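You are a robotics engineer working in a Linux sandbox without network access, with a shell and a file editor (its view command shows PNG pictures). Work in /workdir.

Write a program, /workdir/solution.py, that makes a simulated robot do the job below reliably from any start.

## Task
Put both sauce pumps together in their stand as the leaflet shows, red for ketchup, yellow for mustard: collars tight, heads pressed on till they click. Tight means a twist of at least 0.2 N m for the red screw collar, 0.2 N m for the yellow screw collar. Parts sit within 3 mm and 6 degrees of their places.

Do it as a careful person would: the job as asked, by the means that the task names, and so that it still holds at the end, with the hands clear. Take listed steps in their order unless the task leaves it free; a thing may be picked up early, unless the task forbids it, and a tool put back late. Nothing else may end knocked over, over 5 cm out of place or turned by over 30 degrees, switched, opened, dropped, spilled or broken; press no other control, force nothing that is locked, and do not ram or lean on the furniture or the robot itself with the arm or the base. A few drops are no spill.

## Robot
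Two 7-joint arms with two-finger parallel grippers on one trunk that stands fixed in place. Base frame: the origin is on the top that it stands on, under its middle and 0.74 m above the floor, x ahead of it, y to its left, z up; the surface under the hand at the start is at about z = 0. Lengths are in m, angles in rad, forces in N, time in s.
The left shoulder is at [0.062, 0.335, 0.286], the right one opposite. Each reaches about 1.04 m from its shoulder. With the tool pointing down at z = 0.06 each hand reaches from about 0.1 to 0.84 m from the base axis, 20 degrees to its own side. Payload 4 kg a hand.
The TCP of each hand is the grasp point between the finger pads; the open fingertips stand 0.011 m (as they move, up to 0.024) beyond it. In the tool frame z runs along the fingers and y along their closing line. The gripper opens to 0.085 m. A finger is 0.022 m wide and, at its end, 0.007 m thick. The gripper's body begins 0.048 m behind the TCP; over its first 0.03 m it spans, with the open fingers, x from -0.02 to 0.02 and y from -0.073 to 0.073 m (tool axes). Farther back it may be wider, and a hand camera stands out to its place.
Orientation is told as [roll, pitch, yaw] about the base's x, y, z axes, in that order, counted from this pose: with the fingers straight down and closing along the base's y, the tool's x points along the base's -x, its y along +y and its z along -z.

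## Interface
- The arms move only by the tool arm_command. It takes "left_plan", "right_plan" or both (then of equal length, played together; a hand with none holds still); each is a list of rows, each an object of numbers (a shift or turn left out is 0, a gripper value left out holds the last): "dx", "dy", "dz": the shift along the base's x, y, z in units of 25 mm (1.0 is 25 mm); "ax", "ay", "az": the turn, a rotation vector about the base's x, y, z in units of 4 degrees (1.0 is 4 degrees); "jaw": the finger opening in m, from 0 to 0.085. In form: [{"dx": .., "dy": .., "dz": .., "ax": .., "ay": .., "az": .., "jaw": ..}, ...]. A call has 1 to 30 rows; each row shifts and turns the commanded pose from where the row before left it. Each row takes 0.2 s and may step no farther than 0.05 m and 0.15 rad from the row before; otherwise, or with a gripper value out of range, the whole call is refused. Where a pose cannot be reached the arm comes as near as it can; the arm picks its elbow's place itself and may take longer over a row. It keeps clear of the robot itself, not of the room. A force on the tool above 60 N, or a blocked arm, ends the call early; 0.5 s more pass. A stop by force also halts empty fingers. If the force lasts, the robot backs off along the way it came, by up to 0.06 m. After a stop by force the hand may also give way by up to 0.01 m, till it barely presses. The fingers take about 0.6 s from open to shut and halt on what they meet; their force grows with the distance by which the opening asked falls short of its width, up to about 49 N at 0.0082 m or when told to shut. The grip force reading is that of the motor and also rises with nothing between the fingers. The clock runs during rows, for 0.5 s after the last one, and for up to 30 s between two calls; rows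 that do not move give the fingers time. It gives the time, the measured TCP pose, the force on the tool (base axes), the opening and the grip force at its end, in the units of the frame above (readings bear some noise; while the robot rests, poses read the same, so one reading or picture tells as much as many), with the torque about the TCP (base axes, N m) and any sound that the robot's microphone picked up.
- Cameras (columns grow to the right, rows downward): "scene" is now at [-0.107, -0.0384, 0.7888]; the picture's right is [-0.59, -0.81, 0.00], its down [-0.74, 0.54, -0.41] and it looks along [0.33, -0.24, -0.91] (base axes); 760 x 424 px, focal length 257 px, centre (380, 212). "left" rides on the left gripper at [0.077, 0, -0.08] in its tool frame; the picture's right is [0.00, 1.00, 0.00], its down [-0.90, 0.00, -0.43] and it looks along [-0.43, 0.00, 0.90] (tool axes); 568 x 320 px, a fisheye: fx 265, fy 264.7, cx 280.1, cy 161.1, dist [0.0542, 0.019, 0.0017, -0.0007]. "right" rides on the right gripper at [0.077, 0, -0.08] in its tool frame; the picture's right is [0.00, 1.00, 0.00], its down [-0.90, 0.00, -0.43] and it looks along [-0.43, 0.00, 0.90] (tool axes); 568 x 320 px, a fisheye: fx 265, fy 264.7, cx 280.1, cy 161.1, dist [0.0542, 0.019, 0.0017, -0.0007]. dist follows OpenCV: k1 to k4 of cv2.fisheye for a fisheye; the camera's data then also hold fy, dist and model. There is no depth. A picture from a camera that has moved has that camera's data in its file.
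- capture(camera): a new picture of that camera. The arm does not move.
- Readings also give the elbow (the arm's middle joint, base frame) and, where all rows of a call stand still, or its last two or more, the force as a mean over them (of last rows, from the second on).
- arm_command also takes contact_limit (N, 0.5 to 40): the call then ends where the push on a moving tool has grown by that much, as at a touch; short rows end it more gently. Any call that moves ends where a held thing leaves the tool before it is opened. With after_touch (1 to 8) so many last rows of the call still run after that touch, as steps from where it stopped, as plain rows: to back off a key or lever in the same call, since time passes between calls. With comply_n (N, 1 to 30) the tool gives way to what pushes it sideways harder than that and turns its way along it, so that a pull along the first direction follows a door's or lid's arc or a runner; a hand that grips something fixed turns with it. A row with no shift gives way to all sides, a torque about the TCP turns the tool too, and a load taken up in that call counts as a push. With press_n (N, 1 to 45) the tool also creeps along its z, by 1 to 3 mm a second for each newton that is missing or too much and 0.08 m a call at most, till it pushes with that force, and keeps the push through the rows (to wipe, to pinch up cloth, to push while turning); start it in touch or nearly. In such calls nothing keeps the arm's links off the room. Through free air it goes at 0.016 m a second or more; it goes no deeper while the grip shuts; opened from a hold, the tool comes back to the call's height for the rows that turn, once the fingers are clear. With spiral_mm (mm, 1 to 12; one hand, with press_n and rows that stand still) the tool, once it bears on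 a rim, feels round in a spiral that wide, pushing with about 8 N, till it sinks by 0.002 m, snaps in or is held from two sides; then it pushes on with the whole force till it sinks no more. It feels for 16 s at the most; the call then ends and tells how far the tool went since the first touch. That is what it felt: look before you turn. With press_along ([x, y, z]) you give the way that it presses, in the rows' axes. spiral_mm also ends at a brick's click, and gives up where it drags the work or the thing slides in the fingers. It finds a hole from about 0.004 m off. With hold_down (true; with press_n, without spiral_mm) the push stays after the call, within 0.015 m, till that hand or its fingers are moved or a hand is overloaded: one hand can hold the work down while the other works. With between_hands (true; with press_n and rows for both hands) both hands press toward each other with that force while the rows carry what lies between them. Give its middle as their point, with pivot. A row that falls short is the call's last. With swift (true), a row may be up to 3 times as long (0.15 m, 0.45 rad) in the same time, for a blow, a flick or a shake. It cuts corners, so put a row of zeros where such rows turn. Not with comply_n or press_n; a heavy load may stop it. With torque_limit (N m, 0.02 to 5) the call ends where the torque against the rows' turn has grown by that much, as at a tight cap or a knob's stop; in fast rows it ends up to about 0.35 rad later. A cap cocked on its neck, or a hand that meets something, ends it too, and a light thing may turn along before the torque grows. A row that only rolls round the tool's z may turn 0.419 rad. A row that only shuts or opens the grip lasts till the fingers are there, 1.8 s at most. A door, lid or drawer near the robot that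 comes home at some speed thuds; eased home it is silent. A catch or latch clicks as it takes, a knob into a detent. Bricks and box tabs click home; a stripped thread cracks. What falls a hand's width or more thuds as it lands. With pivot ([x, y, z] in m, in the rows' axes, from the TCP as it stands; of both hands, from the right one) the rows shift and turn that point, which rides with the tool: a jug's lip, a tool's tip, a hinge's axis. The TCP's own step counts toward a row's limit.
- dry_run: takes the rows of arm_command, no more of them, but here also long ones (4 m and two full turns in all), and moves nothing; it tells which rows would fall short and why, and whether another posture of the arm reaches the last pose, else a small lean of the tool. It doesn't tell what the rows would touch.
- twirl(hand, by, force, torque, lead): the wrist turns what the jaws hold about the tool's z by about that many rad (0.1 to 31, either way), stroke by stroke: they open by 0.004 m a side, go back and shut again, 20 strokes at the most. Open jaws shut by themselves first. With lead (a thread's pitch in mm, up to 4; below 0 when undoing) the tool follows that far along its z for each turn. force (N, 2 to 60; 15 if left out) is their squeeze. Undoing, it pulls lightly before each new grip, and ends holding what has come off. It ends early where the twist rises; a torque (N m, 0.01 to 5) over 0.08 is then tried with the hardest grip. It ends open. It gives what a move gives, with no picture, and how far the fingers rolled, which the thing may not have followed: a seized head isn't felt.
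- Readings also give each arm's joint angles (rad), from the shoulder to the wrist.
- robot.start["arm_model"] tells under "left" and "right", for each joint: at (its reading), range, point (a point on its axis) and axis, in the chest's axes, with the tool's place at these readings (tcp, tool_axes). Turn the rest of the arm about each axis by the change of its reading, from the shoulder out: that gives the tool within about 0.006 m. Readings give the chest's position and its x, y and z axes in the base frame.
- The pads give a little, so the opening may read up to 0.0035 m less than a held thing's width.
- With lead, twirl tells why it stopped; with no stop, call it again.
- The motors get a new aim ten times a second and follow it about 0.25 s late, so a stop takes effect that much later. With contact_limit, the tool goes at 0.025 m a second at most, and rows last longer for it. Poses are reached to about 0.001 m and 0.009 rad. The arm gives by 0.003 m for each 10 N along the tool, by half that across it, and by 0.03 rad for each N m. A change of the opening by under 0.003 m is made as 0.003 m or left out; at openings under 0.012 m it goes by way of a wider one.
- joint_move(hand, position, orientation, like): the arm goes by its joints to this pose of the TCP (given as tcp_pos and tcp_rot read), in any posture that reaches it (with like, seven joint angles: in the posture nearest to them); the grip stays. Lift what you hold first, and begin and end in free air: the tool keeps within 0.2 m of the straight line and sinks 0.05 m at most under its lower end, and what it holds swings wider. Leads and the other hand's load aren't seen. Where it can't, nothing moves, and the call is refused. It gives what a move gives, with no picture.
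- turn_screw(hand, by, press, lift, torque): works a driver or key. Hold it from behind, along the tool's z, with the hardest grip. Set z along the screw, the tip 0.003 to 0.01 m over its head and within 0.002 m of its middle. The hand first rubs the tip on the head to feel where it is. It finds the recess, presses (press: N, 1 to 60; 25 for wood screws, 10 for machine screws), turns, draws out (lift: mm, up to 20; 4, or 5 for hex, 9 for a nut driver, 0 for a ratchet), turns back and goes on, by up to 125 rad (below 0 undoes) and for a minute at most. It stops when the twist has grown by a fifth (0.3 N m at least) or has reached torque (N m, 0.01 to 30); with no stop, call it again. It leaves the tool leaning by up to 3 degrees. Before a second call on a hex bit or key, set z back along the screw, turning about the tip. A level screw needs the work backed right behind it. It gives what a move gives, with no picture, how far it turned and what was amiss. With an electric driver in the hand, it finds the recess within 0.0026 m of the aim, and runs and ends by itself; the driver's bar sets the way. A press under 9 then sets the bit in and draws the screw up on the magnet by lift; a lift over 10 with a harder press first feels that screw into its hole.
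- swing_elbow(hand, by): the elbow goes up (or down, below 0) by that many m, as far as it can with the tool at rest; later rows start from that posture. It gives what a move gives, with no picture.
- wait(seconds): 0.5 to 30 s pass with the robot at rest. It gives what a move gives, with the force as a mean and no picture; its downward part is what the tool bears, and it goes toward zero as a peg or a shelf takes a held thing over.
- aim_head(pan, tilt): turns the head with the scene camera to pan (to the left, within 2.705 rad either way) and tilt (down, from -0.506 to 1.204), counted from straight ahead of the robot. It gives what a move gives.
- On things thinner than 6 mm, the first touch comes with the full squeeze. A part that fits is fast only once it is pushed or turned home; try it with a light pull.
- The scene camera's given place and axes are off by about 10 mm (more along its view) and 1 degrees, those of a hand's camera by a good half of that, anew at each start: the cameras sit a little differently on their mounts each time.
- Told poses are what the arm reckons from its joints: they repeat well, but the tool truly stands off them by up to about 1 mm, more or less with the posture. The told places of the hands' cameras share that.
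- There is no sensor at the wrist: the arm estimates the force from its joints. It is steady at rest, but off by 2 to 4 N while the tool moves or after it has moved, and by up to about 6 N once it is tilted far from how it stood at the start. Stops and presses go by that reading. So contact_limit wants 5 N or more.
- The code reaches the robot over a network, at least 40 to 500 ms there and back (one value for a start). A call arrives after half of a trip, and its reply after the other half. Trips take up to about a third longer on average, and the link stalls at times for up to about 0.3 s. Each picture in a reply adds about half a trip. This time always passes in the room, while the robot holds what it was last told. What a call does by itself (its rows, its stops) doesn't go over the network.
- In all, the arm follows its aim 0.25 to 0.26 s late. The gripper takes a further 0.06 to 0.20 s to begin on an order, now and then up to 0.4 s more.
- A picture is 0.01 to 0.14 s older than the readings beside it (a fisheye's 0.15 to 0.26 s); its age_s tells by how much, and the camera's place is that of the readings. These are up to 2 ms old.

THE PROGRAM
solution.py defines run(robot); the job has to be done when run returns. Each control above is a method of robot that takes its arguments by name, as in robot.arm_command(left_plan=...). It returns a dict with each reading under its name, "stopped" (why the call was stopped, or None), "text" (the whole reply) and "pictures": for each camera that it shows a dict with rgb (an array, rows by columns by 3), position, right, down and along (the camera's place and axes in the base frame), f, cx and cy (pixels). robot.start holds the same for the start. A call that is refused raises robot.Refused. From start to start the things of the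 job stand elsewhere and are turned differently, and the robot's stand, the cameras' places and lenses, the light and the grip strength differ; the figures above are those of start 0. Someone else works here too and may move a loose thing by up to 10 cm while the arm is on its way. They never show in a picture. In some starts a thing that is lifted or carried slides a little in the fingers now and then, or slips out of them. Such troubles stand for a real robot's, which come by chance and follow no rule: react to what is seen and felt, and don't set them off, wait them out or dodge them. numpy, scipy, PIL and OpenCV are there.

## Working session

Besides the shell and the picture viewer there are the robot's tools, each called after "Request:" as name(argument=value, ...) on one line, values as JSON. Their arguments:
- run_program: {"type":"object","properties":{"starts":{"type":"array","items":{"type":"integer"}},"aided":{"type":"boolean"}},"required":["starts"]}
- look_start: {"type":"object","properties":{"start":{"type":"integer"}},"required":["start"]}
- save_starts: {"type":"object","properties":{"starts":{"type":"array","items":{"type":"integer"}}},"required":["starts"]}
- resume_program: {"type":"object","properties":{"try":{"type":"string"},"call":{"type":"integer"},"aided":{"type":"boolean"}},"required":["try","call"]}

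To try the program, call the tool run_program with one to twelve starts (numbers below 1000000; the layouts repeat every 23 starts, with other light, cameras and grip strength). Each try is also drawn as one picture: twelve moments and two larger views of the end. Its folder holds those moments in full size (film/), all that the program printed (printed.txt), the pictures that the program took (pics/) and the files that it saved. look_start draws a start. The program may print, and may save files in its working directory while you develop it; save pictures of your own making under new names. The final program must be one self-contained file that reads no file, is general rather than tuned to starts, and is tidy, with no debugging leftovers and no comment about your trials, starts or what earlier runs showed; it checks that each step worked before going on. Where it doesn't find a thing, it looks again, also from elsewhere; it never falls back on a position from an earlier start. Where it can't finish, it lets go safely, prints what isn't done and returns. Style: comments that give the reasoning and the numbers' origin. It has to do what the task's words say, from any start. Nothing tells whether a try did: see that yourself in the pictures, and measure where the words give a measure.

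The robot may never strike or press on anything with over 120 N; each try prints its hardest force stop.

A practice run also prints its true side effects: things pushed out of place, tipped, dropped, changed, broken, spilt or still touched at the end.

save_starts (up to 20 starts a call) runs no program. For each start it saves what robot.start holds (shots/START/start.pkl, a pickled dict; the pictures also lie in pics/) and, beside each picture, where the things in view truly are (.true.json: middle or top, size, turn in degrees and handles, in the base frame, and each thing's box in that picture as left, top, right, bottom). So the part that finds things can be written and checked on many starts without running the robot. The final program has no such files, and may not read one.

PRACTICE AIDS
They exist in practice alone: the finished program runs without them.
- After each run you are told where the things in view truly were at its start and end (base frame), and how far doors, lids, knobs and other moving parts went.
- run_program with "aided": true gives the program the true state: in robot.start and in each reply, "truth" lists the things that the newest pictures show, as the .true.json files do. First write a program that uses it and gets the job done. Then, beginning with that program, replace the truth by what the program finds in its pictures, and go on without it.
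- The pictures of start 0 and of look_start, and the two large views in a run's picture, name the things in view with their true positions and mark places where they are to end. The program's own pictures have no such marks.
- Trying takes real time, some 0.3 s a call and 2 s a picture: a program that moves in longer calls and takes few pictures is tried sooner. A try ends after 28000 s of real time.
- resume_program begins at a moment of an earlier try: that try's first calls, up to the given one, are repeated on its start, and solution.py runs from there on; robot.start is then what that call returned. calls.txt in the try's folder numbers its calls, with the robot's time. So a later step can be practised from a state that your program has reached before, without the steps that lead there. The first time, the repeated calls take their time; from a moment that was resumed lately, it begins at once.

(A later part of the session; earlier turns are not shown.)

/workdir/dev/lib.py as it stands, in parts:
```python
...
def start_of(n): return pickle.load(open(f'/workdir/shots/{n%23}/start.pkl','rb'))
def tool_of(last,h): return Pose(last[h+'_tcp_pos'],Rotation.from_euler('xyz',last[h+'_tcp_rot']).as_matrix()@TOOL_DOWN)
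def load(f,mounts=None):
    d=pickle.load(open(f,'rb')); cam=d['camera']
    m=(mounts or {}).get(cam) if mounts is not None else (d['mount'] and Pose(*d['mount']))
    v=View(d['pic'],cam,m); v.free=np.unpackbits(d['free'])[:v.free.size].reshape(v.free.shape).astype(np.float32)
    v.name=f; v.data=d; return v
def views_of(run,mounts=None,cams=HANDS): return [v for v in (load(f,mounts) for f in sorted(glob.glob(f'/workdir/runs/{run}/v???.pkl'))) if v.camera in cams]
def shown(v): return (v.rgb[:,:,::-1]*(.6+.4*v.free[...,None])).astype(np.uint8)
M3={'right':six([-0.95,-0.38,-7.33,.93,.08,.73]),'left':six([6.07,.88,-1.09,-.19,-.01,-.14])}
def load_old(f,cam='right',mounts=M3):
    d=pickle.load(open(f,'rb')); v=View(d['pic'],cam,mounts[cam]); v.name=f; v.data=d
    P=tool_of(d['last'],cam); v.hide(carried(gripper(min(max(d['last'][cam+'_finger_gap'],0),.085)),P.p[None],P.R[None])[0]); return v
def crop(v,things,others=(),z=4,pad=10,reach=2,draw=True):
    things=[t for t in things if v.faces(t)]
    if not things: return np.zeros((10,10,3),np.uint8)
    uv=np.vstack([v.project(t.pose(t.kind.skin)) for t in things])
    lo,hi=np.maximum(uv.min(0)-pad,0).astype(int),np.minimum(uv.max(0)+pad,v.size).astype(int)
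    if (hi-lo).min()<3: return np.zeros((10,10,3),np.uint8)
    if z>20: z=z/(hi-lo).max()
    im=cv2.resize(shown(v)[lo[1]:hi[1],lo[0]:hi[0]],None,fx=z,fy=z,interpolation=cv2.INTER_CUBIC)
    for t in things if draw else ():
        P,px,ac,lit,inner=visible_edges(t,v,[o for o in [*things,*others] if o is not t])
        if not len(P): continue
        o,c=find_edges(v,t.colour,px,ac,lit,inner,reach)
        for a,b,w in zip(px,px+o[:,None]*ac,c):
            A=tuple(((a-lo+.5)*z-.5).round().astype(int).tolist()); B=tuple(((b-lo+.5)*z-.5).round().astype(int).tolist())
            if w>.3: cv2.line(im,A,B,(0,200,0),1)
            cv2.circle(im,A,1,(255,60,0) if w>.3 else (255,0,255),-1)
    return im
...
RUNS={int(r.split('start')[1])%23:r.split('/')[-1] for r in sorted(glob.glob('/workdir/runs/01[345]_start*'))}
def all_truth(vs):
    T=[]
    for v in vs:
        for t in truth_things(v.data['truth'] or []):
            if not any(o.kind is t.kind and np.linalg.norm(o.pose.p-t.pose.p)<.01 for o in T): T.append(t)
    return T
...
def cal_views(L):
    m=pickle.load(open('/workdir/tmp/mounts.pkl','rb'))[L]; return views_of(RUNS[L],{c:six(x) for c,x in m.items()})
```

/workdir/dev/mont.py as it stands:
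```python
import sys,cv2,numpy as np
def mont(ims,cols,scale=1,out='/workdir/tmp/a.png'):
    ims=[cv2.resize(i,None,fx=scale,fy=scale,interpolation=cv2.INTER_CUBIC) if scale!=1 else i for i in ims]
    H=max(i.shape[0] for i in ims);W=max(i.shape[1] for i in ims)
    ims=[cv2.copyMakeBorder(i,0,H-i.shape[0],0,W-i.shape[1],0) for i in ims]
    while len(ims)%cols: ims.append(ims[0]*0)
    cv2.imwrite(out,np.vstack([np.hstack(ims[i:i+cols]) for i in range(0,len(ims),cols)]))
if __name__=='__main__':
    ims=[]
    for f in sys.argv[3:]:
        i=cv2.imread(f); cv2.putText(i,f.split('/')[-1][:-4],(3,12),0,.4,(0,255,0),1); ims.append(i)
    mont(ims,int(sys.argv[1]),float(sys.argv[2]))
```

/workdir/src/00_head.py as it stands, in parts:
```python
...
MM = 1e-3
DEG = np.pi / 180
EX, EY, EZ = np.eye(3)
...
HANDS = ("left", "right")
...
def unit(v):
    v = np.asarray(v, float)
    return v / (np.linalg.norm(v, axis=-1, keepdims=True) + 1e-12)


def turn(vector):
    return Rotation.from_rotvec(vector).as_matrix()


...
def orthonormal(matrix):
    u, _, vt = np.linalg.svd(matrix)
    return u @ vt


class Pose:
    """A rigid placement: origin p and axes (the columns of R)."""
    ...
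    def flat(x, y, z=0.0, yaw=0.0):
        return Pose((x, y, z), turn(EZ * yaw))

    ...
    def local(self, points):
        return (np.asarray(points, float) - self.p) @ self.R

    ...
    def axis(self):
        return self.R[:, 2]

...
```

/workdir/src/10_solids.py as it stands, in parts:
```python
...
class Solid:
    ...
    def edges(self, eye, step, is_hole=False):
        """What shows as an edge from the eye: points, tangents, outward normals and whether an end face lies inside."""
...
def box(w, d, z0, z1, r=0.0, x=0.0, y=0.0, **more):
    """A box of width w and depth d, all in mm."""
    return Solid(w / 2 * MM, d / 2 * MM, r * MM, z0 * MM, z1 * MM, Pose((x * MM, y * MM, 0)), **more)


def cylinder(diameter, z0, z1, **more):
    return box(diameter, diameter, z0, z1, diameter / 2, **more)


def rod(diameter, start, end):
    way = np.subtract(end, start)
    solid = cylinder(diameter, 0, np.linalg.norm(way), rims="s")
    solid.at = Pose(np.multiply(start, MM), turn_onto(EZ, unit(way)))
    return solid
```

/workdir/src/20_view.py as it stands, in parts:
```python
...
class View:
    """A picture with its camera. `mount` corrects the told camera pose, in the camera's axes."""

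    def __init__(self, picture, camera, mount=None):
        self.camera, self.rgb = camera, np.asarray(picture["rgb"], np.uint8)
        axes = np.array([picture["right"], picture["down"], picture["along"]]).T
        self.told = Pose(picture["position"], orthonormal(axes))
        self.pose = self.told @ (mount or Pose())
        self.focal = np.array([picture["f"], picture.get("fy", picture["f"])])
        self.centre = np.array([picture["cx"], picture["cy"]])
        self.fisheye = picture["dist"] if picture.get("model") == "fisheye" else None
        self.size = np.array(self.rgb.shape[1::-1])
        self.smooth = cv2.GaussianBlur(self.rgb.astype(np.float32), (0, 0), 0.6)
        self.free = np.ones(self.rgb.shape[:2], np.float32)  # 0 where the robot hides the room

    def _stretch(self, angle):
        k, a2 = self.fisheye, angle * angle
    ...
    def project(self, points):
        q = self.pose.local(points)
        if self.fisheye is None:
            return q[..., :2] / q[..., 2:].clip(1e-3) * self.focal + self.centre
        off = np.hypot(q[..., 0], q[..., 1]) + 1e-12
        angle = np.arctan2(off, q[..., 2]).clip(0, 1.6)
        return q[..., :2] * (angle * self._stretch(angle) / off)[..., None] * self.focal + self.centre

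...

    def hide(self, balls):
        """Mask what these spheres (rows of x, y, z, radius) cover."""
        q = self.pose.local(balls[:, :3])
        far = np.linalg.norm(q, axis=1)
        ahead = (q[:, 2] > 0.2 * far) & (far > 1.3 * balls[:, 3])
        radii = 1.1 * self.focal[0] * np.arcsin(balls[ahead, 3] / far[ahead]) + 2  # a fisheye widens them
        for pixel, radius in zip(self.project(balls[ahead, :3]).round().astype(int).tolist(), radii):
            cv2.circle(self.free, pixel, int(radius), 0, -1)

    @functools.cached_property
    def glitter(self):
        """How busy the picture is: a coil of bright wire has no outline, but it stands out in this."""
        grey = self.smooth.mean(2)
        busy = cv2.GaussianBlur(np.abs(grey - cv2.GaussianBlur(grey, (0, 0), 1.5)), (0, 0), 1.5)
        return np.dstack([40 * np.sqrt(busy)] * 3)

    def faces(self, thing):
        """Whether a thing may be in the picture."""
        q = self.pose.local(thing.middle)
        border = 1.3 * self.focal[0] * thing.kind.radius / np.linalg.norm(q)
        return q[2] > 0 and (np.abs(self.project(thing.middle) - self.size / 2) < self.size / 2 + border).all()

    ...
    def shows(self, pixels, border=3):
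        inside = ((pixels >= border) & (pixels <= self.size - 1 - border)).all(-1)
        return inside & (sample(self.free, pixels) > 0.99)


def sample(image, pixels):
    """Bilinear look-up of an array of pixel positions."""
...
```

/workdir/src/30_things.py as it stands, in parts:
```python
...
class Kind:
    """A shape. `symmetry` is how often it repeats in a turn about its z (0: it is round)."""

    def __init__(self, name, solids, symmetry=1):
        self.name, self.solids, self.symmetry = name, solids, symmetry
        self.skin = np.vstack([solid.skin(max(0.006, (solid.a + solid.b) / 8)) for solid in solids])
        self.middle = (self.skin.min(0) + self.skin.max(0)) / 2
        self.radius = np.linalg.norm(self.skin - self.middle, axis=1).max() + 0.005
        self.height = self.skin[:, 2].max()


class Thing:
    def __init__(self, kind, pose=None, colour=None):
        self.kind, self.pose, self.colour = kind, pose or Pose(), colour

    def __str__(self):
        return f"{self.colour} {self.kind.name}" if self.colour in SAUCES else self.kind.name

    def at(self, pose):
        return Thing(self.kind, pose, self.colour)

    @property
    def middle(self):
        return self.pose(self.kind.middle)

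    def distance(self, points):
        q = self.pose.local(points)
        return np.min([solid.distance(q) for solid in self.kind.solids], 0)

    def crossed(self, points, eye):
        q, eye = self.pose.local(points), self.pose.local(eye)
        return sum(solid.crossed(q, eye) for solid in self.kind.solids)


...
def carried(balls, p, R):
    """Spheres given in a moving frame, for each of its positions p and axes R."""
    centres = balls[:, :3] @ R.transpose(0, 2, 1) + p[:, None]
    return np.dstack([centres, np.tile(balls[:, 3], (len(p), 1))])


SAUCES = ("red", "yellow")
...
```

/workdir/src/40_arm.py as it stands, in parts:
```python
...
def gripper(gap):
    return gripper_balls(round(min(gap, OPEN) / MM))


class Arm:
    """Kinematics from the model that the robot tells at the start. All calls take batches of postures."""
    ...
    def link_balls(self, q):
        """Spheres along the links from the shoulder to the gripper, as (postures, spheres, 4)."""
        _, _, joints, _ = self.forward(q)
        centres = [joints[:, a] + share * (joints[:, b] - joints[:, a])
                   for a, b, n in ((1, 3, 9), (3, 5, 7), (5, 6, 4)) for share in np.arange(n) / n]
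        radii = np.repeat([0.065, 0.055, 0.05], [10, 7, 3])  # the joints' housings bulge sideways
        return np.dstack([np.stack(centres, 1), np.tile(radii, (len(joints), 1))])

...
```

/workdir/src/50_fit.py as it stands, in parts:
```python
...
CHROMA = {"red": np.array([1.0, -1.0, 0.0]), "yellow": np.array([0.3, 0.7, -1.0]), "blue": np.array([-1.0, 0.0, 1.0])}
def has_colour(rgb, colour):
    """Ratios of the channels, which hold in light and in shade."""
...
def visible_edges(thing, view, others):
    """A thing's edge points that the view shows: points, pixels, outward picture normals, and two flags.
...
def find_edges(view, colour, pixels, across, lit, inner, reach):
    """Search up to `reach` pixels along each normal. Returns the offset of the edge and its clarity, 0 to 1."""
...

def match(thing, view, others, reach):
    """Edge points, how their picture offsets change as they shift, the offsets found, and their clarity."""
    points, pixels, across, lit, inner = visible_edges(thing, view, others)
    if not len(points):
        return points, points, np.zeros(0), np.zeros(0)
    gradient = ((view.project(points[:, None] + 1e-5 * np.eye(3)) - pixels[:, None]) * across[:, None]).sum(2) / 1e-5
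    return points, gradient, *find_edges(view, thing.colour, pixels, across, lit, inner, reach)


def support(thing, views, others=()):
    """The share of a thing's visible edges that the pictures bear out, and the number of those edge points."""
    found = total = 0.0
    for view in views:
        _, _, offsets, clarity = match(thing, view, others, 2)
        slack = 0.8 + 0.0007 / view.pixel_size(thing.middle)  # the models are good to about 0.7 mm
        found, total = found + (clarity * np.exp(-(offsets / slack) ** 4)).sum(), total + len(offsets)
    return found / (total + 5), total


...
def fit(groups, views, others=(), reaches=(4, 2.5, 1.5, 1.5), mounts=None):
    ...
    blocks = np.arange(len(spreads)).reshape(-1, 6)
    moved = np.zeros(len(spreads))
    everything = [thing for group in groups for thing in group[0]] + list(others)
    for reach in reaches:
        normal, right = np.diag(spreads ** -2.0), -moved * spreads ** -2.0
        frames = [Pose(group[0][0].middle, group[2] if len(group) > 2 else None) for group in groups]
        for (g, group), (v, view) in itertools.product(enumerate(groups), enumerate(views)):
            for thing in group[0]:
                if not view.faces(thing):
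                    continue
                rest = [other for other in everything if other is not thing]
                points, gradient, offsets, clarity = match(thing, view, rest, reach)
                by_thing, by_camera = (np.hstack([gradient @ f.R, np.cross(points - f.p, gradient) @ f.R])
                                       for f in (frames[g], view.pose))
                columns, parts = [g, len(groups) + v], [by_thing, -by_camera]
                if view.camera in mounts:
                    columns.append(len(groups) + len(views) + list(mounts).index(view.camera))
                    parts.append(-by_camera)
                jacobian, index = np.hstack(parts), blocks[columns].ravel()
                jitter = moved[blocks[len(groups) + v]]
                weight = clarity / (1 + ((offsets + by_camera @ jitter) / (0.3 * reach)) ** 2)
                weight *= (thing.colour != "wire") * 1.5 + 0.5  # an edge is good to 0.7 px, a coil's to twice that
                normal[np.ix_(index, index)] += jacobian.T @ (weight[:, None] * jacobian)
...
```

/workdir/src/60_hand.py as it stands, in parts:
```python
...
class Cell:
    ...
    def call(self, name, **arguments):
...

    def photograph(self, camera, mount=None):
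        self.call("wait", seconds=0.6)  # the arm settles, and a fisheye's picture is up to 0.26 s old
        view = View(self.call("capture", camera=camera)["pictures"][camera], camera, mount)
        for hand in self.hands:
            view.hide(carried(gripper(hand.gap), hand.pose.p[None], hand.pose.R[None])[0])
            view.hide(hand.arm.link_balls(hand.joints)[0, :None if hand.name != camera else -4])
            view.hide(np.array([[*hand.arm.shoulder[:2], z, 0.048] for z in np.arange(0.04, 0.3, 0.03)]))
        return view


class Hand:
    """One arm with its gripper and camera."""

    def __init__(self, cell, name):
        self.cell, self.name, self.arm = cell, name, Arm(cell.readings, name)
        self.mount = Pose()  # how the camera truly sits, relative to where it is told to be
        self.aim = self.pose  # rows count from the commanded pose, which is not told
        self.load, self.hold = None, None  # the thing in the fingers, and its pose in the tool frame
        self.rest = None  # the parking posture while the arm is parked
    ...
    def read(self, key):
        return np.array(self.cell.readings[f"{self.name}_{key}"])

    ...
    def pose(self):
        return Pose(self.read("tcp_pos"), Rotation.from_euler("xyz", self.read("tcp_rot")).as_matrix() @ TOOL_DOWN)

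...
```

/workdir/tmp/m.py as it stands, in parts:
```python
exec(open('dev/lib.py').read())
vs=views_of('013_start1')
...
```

View /workdir/tmp/a.png

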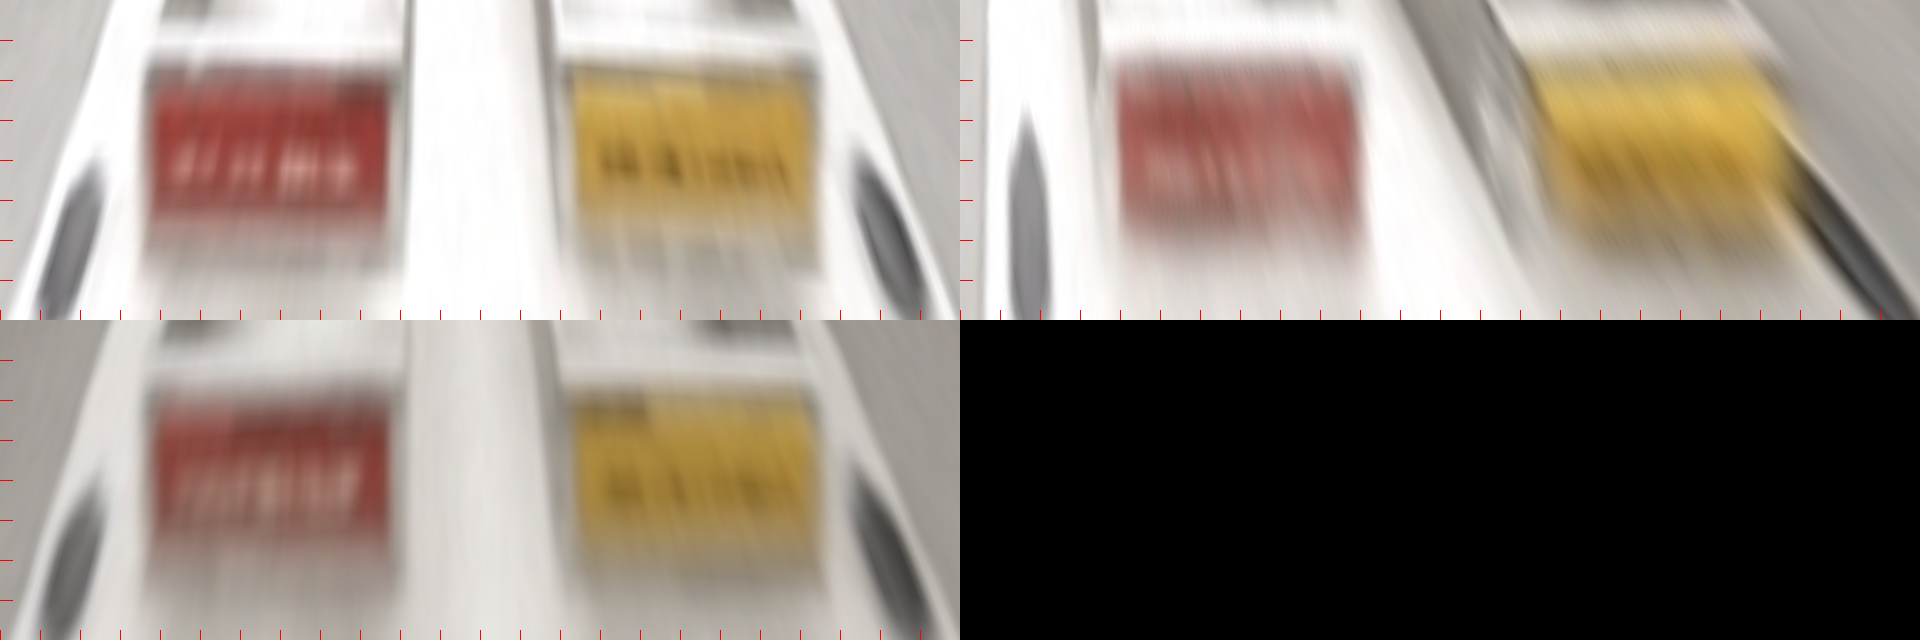

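```bash
cd /workdir && python3 - <<'E'
s=open('src/20_view.py').read()
s=s.replace('''    """A picture with its camera. `mount` corrects the told camera pose, in the camera's axes."""

    def __init__(self, picture, camera, mount=None):
        self.camera, self.rgb = camera, np.asarray(picture["rgb"], np.uint8)
        axes = np.array([picture["right"], picture["down"], picture["along"]]).T
        self.told = Pose(picture["position"], orthonormal(axes))
        self.pose = self.told @ (mount or Pose())
''','''    """A picture with its camera, and the robot's bulk at that moment as spheres (rows of x, y, z, radius)."""

    def __init__(self, picture, camera, mount, bulk):
        self.camera, self.rgb, self.bulk = camera, np.asarray(picture["rgb"], np.uint8), bulk
        axes = np.array([picture["right"], picture["down"], picture["along"]]).T
        self.told = Pose(picture["position"], orthonormal(axes))
''')
s=s.replace('''        self.free = np.ones(self.rgb.shape[:2], np.float32)  # 0 where the robot hides the room

''','''        self.remount(mount)

    def remount(self, mount):
        """Correct the told camera pose, in the camera's own axes, and mask what the robot hides."""
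        self.pose = self.told @ mount
        self.free = np.ones(self.rgb.shape[:2], np.float32)
        q = self.pose.local(self.bulk[:, :3])
        far = np.linalg.norm(q, axis=1)
        ahead = (q[:, 2] > 0.2 * far) & (far > 1.3 * self.bulk[:, 3])
        radii = 1.1 * self.focal[0] * np.arcsin(self.bulk[ahead, 3] / far[ahead]) + 2  # a fisheye widens them
        for pixel, radius in zip(self.project(self.bulk[ahead, :3]).round().astype(int).tolist(), radii):
            cv2.circle(self.free, pixel, int(radius), 0, -1)

''')
a=s.index('    def hide(self'); b=s.index('    @functools.cached_property')
s=s[:a]+s[b:]
open('src/20_view.py','w').write(s)

s=open('src/60_hand.py').read()
a=s.index('    def photograph('); b=s.index('class Hand:')
s=s[:a]+'''    def photograph(self, camera, mount):
        self.call("wait", seconds=0.6)  # the arm settles, and a fisheye's picture is up to 0.26 s old
        bulk = []
        for hand in self.hands:
            bulk += [carried(gripper(hand.gap), hand.pose.p[None], hand.pose.R[None])[0],
                     hand.arm.link_balls(hand.joints)[0, :None if hand.name != camera else -4],
                     [[*hand.arm.shoulder[:2], z, 0.048] for z in np.arange(0.04, 0.3, 0.03)]]
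        return View(self.call("capture", camera=camera)["pictures"][camera], camera, mount, np.vstack(bulk))


'''+s[b:]
open('src/60_hand.py','w').write(s)

s=open('src/30_things.py').read()
s=s.replace('''    """A shape. `symmetry` is how often it repeats in a turn about its z (0: it is round)."""

    def __init__(self, name, solids, symmetry=1):
        self.name, self.solids, self.symmetry = name, solids, symmetry
''','''    """A shape. `symmetry` is how often it repeats in a turn about its z (0: it is round).

    `lying` lists the turns (rotation vectors in degrees) to its other stable poses; `marks` are coloured patches.
    """

    def __init__(self, name, solids, symmetry=1, lying=(), marks=()):
        self.name, self.solids, self.symmetry, self.marks = name, solids, symmetry, marks
''')
s=s.replace('''        self.height = self.skin[:, 2].max()
''','''        self.height = self.skin[:, 2].max()
        self.rests = [Pose(-(R @ self.middle) * [1, 1, 0] - (self.skin @ R[2]).min() * EZ, R)
                      for R in turn(np.array([(0, 0, 0), *lying]) * DEG)]
''')
s=s.replace('''    def distance(self, points):
        q = self.pose.local(points)
        return np.min''','''    @property
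    def marks(self):
        return [mark.at(self.pose @ mark.pose) for mark in self.kind.marks]

    @property
    def skin(self):
        return self.pose(self.kind.skin)

    def distance(self, points):
        q = self.pose.local(points)
        return np.min''')
open('src/30_things.py','w').write(s)

s=open('src/50_fit.py').read()
a=s.index('def match('); b=s.index('def support(')
s=s[:a]+'''def match(thing, view, others, reach):
    """Edge points, how their picture offsets change as they shift, the offsets found, and their clarity."""
    found = [(np.zeros((0, 3)), np.zeros((0, 3)), np.zeros(0), np.zeros(0))]
    for piece in filter(view.faces, [thing, *thing.marks]):
        points, pixels, across, lit, inner = visible_edges(piece, view, others if piece is thing else [thing, *others])
        if len(points):
            moves = view.project(points[:, None] + 1e-5 * np.eye(3)) - pixels[:, None]
            found.append((points, (moves * across[:, None]).sum(2) / 1e-5,
                          *find_edges(view, piece.colour, pixels, across, lit, inner, reach)))
    return map(np.concatenate, zip(*found))


'''+s[b:]
s=s.replace('''                if not view.faces(thing):
                    continue
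                rest = [other for other in everything if other is not thing]
                points, gradient, offsets, clarity = match(thing, view, rest, reach)
''','''                rest = [other for other in everything if other is not thing]
                points, gradient, offsets, clarity = match(thing, view, rest, reach)
                if not len(points):
                    continue
''')
open('src/50_fit.py','w').write(s)

s=open('dev/lib.py').read()
a=s.index('def load(f'); b=s.index('def views_of')
s=s[:a]+'''_arms={}
def bulk_of(last,cam):
    out=[]
    for h in HANDS:
        if h not in _arms: _arms[h]=Arm(start_of(0),h)
        P=tool_of(last,h); A=_arms[h]
        out+=[carried(gripper(min(max(last[h+'_finger_gap'],0),.085)),P.p[None],P.R[None])[0],A.link_balls(np.array(last[h+'_joint angles']))[0,:None if h!=cam else -4],[[*A.shoulder[:2],z,.048] for z in np.arange(.04,.3,.03)]]
    return np.vstack(out)
def load(f,mounts=None):
    d=pickle.load(open(f,'rb')); cam=d['camera']
    m=(mounts or {}).get(cam) if mounts is not None else (d['mount'] and Pose(*d['mount']))
    v=View(d['pic'],cam,m or Pose(),bulk_of(d['last'],cam))
    v.name=f; v.data=d; return v
'''+s[b:]
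a=s.index('def load_old'); b=s.index('def crop')
s=s[:a]+'''def load_old(f,cam='right',mounts=M3):
    d=pickle.load(open(f,'rb')); v=View(d['pic'],cam,mounts[cam],bulk_of(d['last'],cam)); v.name=f; v.data=d; return v
'''+s[b:]
open('dev/lib.py','w').write(s)
E
cat > src/35_parts.py <<'E'


def patch(colour, x, width, low, high, frame):
    """A coloured rectangle on the -y face of this frame; in mm."""
    return Thing(Kind("patch", [box(width, high - low, 0, 0.1, x=x, y=(low + high) / 2, rims="t")]),
                 frame @ Pose(R=turn(90 * DEG * EX)), colour)


# The shapes, in mm, as measured in close pictures. A part's frame has its foot at the origin and z up.
# The stand's x runs along the row of bays; its labels face -y, the red one on the bay at -x.
BAY_X = {"red": -52.5, "yellow": 52.5}
STAND = Kind("stand", [box(228, 138, 0, 6, rims="t"),
                       *(box(65, 117, 6, 55, x=x, hole=box(60, 112, 6, 55, rims="t")) for x in BAY_X.values()),
                       *(cylinder(10, 6, 8, x=x, y=y, rims="t") for x in (-103, 103) for y in (-58, 58))],
             marks=[patch(colour, x, 60, 13, 51, Pose((0, -0.059, 0))) for colour, x in BAY_X.items()])
JAR = Kind("jar", [box(58, 110, 0, 100, 6, hole=box(54, 106, 2, 100, 4, rims="t"))], 2)
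LID = Kind("lid", [box(52, 104, 0, 6, 4, rims=""), box(58, 110, 6, 9, 5, hole=cylinder(26.6, 6, 9, rims="")),
                   cylinder(34, 9, 25, hole=cylinder(26.6, 9, 25, rims="t"), rims="ts")], 2)
BARREL = Kind("barrel", [cylinder(10, 0, 46, rims="s"), cylinder(18, 44, 51, rims=""),
                         cylinder(26, 51, 110, hole=cylinder(20, 66, 110, rims=""), rims="s"),
                         cylinder(34, 110, 113, hole=cylinder(20, 110, 113, rims="t"), rims="tb")], 0, [(86, 0, 0)])
BALL = Kind("ball", [cylinder(12, 0, 12, rims="o")], 0)
SPRING = Kind("spring", [cylinder(18, 0, 40)], 0, [(90, 0, 0)])
PLUNGER = Kind("plunger", [cylinder(19, 0, 10), cylinder(10, 10, 66, rims="ts")], 0, [(94, 0, 0)])
COLLAR = Kind("collar", [cylinder(45, 0, 18), cylinder(20, 18, 24, hole=cylinder(12, 18, 24, rims="t"), rims="t")], 0)
HEAD = Kind("head", [cylinder(26, 0, 25, rims="bs"), cylinder(35, 25, 30, rims="tb"),
                     rod(7, (0, -13, 19), (0, -69, 19)), rod(7, (0, -69, 19), (0, -76, 6))])
BOARD = Kind("board", [box(160, 110, 0, 10), box(28, 28, 10, 40, x=50, y=25, hole=cylinder(12, 10, 40, rims="t")),
                       box(31, 31, 10, 26, y=25, hole=cylinder(21, 10, 26, rims="t")),
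                       cylinder(10, 10, 26, x=-50, y=25, rims="s"), cylinder(10, 10, 22, x=50, y=-30, rims="")])
SHEET = box(420, 4, 0, 303)
SHEET.at = Pose((0, -0.0945, 0.002), turn(-30 * DEG * EX))
LEAFLET = Kind("leaflet", [SHEET, box(420, 193, 0, 4, rims=""), box(340, 100, 4, 140, y=40, rims="")],
               marks=[patch(colour, x, 29, 18, 71, SHEET.at @ Pose((0, -0.0025, 0)))
                      for colour, x in (("red", 101), ("yellow", 149.5))])  # the two lids in its view from above
E
cat > src/55_find.py <<'E'


# ---------------------------------------------------------------- finding things

GRID = 0.0025  # about one and a half pixels of a survey picture


class Chart:
    """What several views say about level planes over a patch of the counter.

    A rim shows at the same place in all views only on the plane at its own height, so clutter at other
    heights (the floor, the leaflet's drawings) fades in the mean.
    """

    def __init__(self, views, low, high, blur=0.002):
        self.views, self.low, self.blur = views, np.array(low[:2]), blur
        x, y = (np.arange(a, b, GRID) for a, b in zip(low[:2], high[:2]))
        self.shape, self.xy = (len(y), len(x)), np.dstack(np.meshgrid(x, y))
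        self.sights, self.layers = {}, {}

    def _sights(self, level):
        """For each view the part of the grid that is near enough, its pixels and how far they count."""
        if level not in self.sights:
            self.sights[level] = []
            for view in self.views:
                height = view.pose.p[2] - level * MM
                corners = (view.pose.p[:2] - self.low + 1.6 * height * np.array([[-1], [1]])) / GRID
                (x0, y0), (x1, y1) = corners.clip(0, self.shape[::-1]).astype(int)
                if x1 > x0 + 2 and y1 > y0 + 2:
                    part = np.s_[y0:y1, x0:x1]
                    points = np.insert(self.xy[part], 2, level * MM, axis=2)
                    pixels = view.project(points).astype(np.float32)
                    steep = height / np.linalg.norm(points - view.pose.p, axis=2)
                    weight = view.shows(pixels) * (5 * (steep - 0.55)).clip(0, 1)
                    self.sights[level].append((view, part, pixels, weight.astype(np.float32)))
        return self.sights[level]

    def layer(self, what, level):
        """The share of views with a colour at each place. "edges" gives their direction, as cos and sin of twice it."""
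        if (what, level) not in self.layers:
            total, seen = np.zeros((*self.shape, 1 + (what == "edges")), np.float32), np.zeros(self.shape, np.float32)
            for view, part, pixels, weight in self._sights(level):
                if what == "edges":
                    grey = sample(view.smooth, pixels).mean(2)
                    gx, gy = (cv2.Sobel(grey, -1, *order, scale=1 / 8) for order in ((1, 0), (0, 1)))
                    value = np.dstack([gx * gx - gy * gy, 2 * gx * gy]) / (gx * gx + gy * gy + 6 ** 2)[..., None]
                elif what == "wire":
                    value = ((sample(view.glitter, pixels)[..., :1] - 50) / 60).clip(0, 1)
                else:
                    value = has_colour(sample(view.smooth, pixels), what)[..., None]
                total[part] += weight[..., None] * value
                seen[part] += weight
            mean = cv2.GaussianBlur(total / (seen + 0.3)[..., None], (0, 0), self.blur / GRID)
            self.layers[what, level] = np.ascontiguousarray(np.moveaxis(np.atleast_3d(mean), 2, 0))
        return self.layers[what, level]

    def score(self, probes, yaw):
        """How well a shape, given by points on its rims, fits at each place in this yaw."""
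        total = np.zeros(self.shape, np.float32)
        for colour, point, normal in probes:
            level, (x, y), (nx, ny) = 3 * round(point[2] / 0.003), *(np.array([point, normal]) @ turn(yaw * EZ).T)[:, :2]
            if colour is None:
                terms = zip(self.layer("edges", level), (0, 0), (nx * nx - ny * ny, 2 * nx * ny))
            else:  # the colour is to be there inside the rim, and gone outside it
                side = 0.001 + 1.2 * self.blur
                terms = zip([self.layer(colour, level)[0]] * 2, (-side, side), (1, -1))
            for layer, side, weight in terms:
                i, j = round((y + side * ny) / GRID), round((x + side * nx) / GRID)
                into, out_of = (np.s_[max(-s * i, 0):self.shape[0] - max(s * i, 0),
                                      max(-s * j, 0):self.shape[1] - max(s * j, 0)] for s in (1, -1))
                total[into] += np.float32(weight / len(probes)) * layer[out_of]
        return total

    def guesses(self, thing, rest, count):
        """The best places for a thing in one of its rest poses."""
        kind, probes = thing.kind, rim_probes(thing.at(rest))
        repeats = kind.symmetry if rest.tilt == 0 else 1
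        yaws = np.arange(0, 2 * np.pi / repeats, 2.5 * self.blur / min(kind.radius, 0.08)) if repeats else [0.0]
        best, best_yaw = np.full(self.shape, -1.0), np.zeros(self.shape)
        for yaw in yaws:
            score = self.score(probes, yaw)
            best_yaw[score > best], best = yaw, np.maximum(best, score)
        peaks = (best == ndimage.maximum_filter(best, int(kind.radius / GRID))) & (best > 0.35 * best.max())
        order = np.argsort(-best[peaks])[:count]
        return [(score, thing.at(Pose.flat(*xy, 0, yaw) @ rest))
                for score, xy, yaw in zip(best[peaks][order], self.xy[peaks][order], best_yaw[peaks][order])]


def rim_probes(thing, most=60):
    """Level edges as seen from straight above: (colour, point, outward normal)."""
    probes, eye = [], thing.middle + 10 * EZ + [0.01, 0.003, 0]
    for piece in thing.marks if thing.kind is LEAFLET else [thing]:
        found = [solid.edges(piece.pose.local(eye), 0.004) for solid in piece.kind.solids]
        points, tangents, normals, _ = map(np.concatenate, zip(*found))
        points, tangents, normals = piece.pose(points), tangents @ piece.pose.R.T, normals @ piece.pose.R.T
        normals = unit(normals * [1, 1, 0])
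        keep = (np.abs(tangents[:, 2]) < 0.9) & (piece.crossed(points - 0.0003 * normals, eye) < 0.0004)
        keep |= (np.abs(tangents[:, 2]) < 0.1) & (np.abs(piece.pose.axis[2]) < 0.5) & (piece.crossed(points, eye) < MM)
        if piece.colour in CHROMA:  # only the outline shows in a mask of the colour
            beside = points + 0.003 * normals
            keep &= (piece.crossed(beside, beside - 0.03 * EZ) == 0) & (piece.crossed(beside, eye) == 0)
        probes += [(piece.colour, point, normal) for point, normal in zip(points[keep], normals[keep])]
    return [probes[i] for i in np.unique(np.linspace(0, len(probes) - 1, most).round().astype(int))]
E
cat > tmp/t.py <<'E'
exec(open('dev/lib.py').read())
L=int(sys.argv[1])
vs=cal_views(L); T=all_truth(vs)
t0=time.time(); ch=Chart(vs,(-.15,-.9),(1.25,.9))
for k,c in [(LEAFLET,None),(STAND,None),(BOARD,'blue'),(JAR,None),(BARREL,None),(SPRING,'wire')]+[(k,c) for k in (LID,HEAD,COLLAR,PLUNGER) for c in SAUCES]:
    for rest in k.rests:
        t0=time.time(); g=ch.guesses(Thing(k,None,c),rest,6)
        tr=[t for t in T if t.kind is k and t.colour==c]
        print(k.name,c,round(rest.tilt/DEG),len(rim_probes(Thing(k,rest,c))),' '.join(f"{s:.2f}"+(f"[{d*1000:.0f}]" if (d:=min([np.linalg.norm((x.middle-(t.middle if t.true_tilt==0 else t.true_centre))[:2]) for t in tr]+[1]))<.02 else '') for s,x in g),f'{time.time()-t0:.1f}s')
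E
python3 tmp/t.py 1
```

```text
leaflet None 0 60 0.66[4] 9.2s
stand None 0 60 0.37 0.14 0.14 0.14 0.13 4.1s
board blue 0 60 0.12[19] 0.12 0.12 0.11 0.11 0.11 2.5s
jar None 0 60 0.64[2] 0.55[4] 0.47 0.28 0.27 0.26 1.6s
barrel None 0 44 0.57[3] 0.53[4] 0.23 0.21 0.21 0.21 0.4s
barrel None 86 60 0.39 0.37 0.36 0.36 0.35 0.35 4.3s
spring wire 0 16 0.55 0.49 0.46 0.46 0.45 0.43 0.1s
spring wire 90 28 0.52 0.49 0.48 0.48 0.48 0.46 0.5s
lid red 0 60 0.69[1] 1.1s
lid yellow 0 60 0.71[2] 1.1s
head red 0 26 0.65 0.49 0.45 0.31 0.31 0.31 0.9s
head yellow 0 26 0.59[2] 0.59 0.57 0.53 0.52 0.39 0.8s
collar red 0 36 0.53[2] 0.38 0.29 0.24 0.24 0.23 0.0s
collar yellow 0 36 0.52[1] 0.33 0.32 0.31 0.29 0.0s
plunger red 0 28 0.40 0.32 0.30 0.27 0.27 0.26 0.0s
plunger red 94 42 0.67[1] 0.34 0.33 0.32 0.30 0.27 1.0s
plunger yellow 0 28 0.59[2] 0.29 0.25 0.25 0.25 0.22 0.0s
plunger yellow 94 42 0.43 0.35 0.35 0.32 0.31 0.25 1.0s
```

```bash
cd /workdir && cat > tmp/t.py <<'E'
exec(open('dev/lib.py').read())
import matplotlib
E
python3 -c "import matplotlib" 2>&1; cat > tmp/t.py <<'E'
exec(open('dev/lib.py').read())
rng=np.random.default_rng(0)
def ch(c): c=c+4; return np.c_[np.log(c[:,0]/c[:,1]),np.log(c[:,2]/c[:,1]),c.mean(1)]
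for L in sorted(RUNS):
    vs=cal_views(L); T=all_truth(vs); T=[t for t in T if t.true_tilt==0]
    for cam in HANDS:
        S={}
        for v in vs:
            if v.camera!=cam: continue
            for t in T:
                if not v.faces(t): continue
                if t.kind is BOARD:
                    P=t.pose(np.c_[rng.uniform(-.07,.03,60),rng.uniform(-.045,-.005,60),np.full(60,.01)]); key='blue'
                    Q=t.pose(np.c_[rng.uniform(-.07,.07,60),rng.choice([-.07,.07],60),np.zeros(60)]); px=v.project(Q); ok=v.shows(px)&(sum(o.crossed(Q,v.pose.p) for o in T)<1e-4)
                    S.setdefault('table',[]).append(sample(v.smooth,px[ok]))
                elif t.kind is LID: P=t.pose(np.c_[rng.uniform(-.022,.022,30),rng.uniform(.025,.048,30)*rng.choice([-1,1],30),np.full(30,.009)]); key=t.colour
                else: continue
                px=v.project(P); ok=v.shows(px)&(sum(o.crossed(P,v.pose.p) for o in T if o is not t)<1e-4)
                S.setdefault(key,[]).append(sample(v.smooth,px[ok]))
        s=f'{L:2d} {cam[0]} '
        tb=ch(np.vstack(S['table'])); m=np.median(tb,0); s+=f'table {m[0]:5.2f} {m[1]:5.2f} {m[2]:3.0f} b-r {np.percentile(tb[:,1]-tb[:,0]-m[1]+m[0],[5,95]).round(2)}'
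        for k in ('blue','red','yellow'):
            if k in S and sum(map(len,S[k]))>10:
                c=ch(np.vstack(S[k]))-m*[1,1,0]; q=np.percentile(c,[5,95],axis=0); s+=f' | {k[0]} {q[0,0]:5.2f} {q[1,0]:5.2f}, {q[0,1]:5.2f} {q[1,1]:5.2f}'
        print(s)
E
python3 tmp/t.py
```

```text
Traceback (most recent call last):
  File "<string>", line 1, in <module>
    import matplotlib
ModuleNotFoundError: No module named 'matplotlib'
 0 l table  0.01 -0.04 157 b-r [-0.02  0.01] | b -0.17 -0.13,  0.04  0.06 | r  0.83  1.16, -0.14 -0.07 | y  0.09  0.12, -1.07 -0.88
 0 r table  0.02 -0.03 188 b-r [-0.02  0.02] | b -0.17 -0.12,  0.04  0.06 | r  0.53  1.03, -0.11 -0.05 | y  0.01  0.16, -1.06 -0.85
 1 l table -0.00 -0.01 193 b-r [-0.01  0.01] | b -0.12 -0.10,  0.03  0.03 | r  0.63  0.96, -0.12 -0.07 | y  0.05  0.10, -0.85 -0.54
 1 r table -0.01  0.01 224 b-r [-0.02  0.02] | b -0.12 -0.10,  0.03  0.04 | r  0.41  0.96, -0.11 -0.04 | y  0.01  0.09, -0.93 -0.59
 2 l table  0.01 -0.04 191 b-r [-0.01  0.02] | b -0.16 -0.12,  0.04  0.05 | r  0.68  1.07, -0.12 -0.06 | y  0.00  0.12, -0.75 -0.59
 2 r table  0.04 -0.05 176 b-r [-0.01  0.01] | b -0.16 -0.12,  0.03  0.05 | r  0.71  1.06, -0.13 -0.07 | y  0.10  0.13, -1.02 -0.68
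 3 l table  0.01 -0.03 147 b-r [-0.01  0.01] | b -0.15 -0.10,  0.03  0.06 | r  0.64  1.03, -0.12 -0.05 | y  0.09  0.13, -1.04 -0.60
 3 r table  0.06 -0.06 202 b-r [-0.03  0.01] | b -0.15 -0.12,  0.04  0.05 | r  0.65  1.08, -0.12 -0.07 | y  0.00  0.13, -1.08 -0.93
 4 l table -0.02  0.03 171 b-r [-0.01  0.01] | b -0.16 -0.13,  0.04  0.06 | r  0.91  1.12, -0.11 -0.07 | y  0.10  0.14, -0.89 -0.51
 4 r table  0.02 -0.01 179 b-r [-0.01  0.02] | b -0.16 -0.13,  0.04  0.06 | r  0.67  1.12, -0.13 -0.04 | y  0.11  0.15, -1.10 -0.81
 5 l table -0.04 -0.04 154 b-r [-0.01  0.01] | b -0.15 -0.13,  0.05  0.06 | r  0.89  1.08, -0.12 -0.07 | y  0.12  0.16, -1.02 -0.54
 5 r table -0.03 -0.02 190 b-r [-0.01  0.01] | b -0.16 -0.13,  0.04  0.06 | r  0.68  1.10, -0.13 -0.05 | y  0.12  0.15, -1.08 -0.88
 6 l table -0.02 -0.03 195 b-r [-0.02  0.01] | b -0.15 -0.12,  0.04  0.06 | r  0.83  1.09, -0.12 -0.08 | y  0.06  0.12, -0.87 -0.58
 6 r table -0.01 -0.04 203 b-r [-0.01  0.01] | b -0.14 -0.11,  0.04  0.05 | r  0.56  1.11, -0.14 -0.06 | y  0.02  0.10, -0.97 -0.56
 7 l table -0.02 -0.01 195 b-r [-0.01  0.05] | b -0.13 -0.11,  0.03  0.04 | r  0.72  1.03, -0.10 -0.05 | y  0.09  0.12, -0.89 -0.57
 7 r table -0.09  0.05 197 b-r [-0.01  0.02] | b -0.13 -0.11,  0.03  0.04 | r  0.60  1.03, -0.11 -0.03 | y  0.10  0.12, -1.02 -0.72
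 8 l table -0.03 -0.01 181 b-r [-0.01  0.02] | b -0.15 -0.11,  0.04  0.05 | r  0.58  1.09, -0.13 -0.05 | y  0.11  0.13, -0.86 -0.58
 8 r table -0.03 -0.01 181 b-r [-0.01  0.02] | b -0.14 -0.12,  0.04  0.05 | r  0.77  1.07, -0.13 -0.06 | y  0.11  0.13, -0.96 -0.71
 9 l table  0.00 -0.04 178 b-r [-0.01  0.01] | b -0.14 -0.12,  0.04  0.05 | r  0.83  1.10, -0.13 -0.07 | y  0.00  0.11, -0.71 -0.43
 9 r table -0.03 -0.03 194 b-r [-0.01  0.02] | b -0.14 -0.11,  0.04  0.05 | r  0.60  1.03, -0.12 -0.07 | y  0.03  0.12, -0.95 -0.60
10 l table  0.06 -0.03 187 b-r [-0.01  0.01] | b -0.16 -0.13,  0.04  0.05 | r  0.72  1.11, -0.12 -0.05 | y -0.05  0.07, -1.01 -0.72
10 r table  0.04 -0.04 171 b-r [-0.01  0.04] | b -0.15 -0.13,  0.04  0.05 | r  0.53  1.03, -0.10 -0.04 | y  0.11  0.14, -1.11 -0.75
11 l table -0.03 -0.02 179 b-r [-0.01  0.02] | b -0.15 -0.12,  0.04  0.05 | r  0.85  1.19, -0.13 -0.07 | y  0.06  0.12, -0.82 -0.52
11 r table -0.04 -0.01 180 b-r [-0.01  0.01] | b -0.15 -0.12,  0.04  0.05 | r  0.64  1.06, -0.13 -0.05 | y  0.10  0.13, -1.03 -0.68Traceback (most recent call last):
  File "/workdir/tmp/t.py", line 21, in <module>
    tb=ch(np.vstack(S['table'])); m=np.median(tb,0); s+=f'table {m[0]:5.2f} {m[1]:5.2f} {m[2]:3.0f} b-r {np.percentile(tb[:,1]-tb[:,0]-m[1]+m[0],[5,95]).round(2)}'
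                    ~^^^^^^^^^
KeyError: 'table'
```

```bash
cd /workdir && cat > tmp/t.py <<'E'
exec(open('dev/lib.py').read())
ims=[]
for L in sorted(RUNS):
    vs=cal_views(L); T=all_truth(vs)
    for t in T:
        if t.kind is SPRING:
            c=t.true_centre
            near=sorted([v for v in vs if v.pose.local(c)[2]>0 and v.shows(v.project(c[None]),14)[0] and sum(o.crossed(c[None],v.pose.p) for o in T if o.kind is LEAFLET)<1e-4],key=lambda v:np.linalg.norm(v.pose.p-c))
            for k in range(3):
                if k<len(near):
                    v=near[k]; u=v.project(c).round().astype(int)
                    im=cv2.resize(cv2.getRectSubPix(v.rgb,(34,34),tuple(u.tolist()))[:,:,::-1],None,fx=3,fy=3,interpolation=cv2.INTER_CUBIC)
                    if k==0: cv2.putText(im,f'{L} n{len(near)}',(2,10),0,.4,(0,0,255),1)
                else: im=np.zeros((102,102,3),np.uint8)
                ims.append(im)
mont(ims,18,1)
E
python3 tmp/t.py
```

```text
(no output)
```

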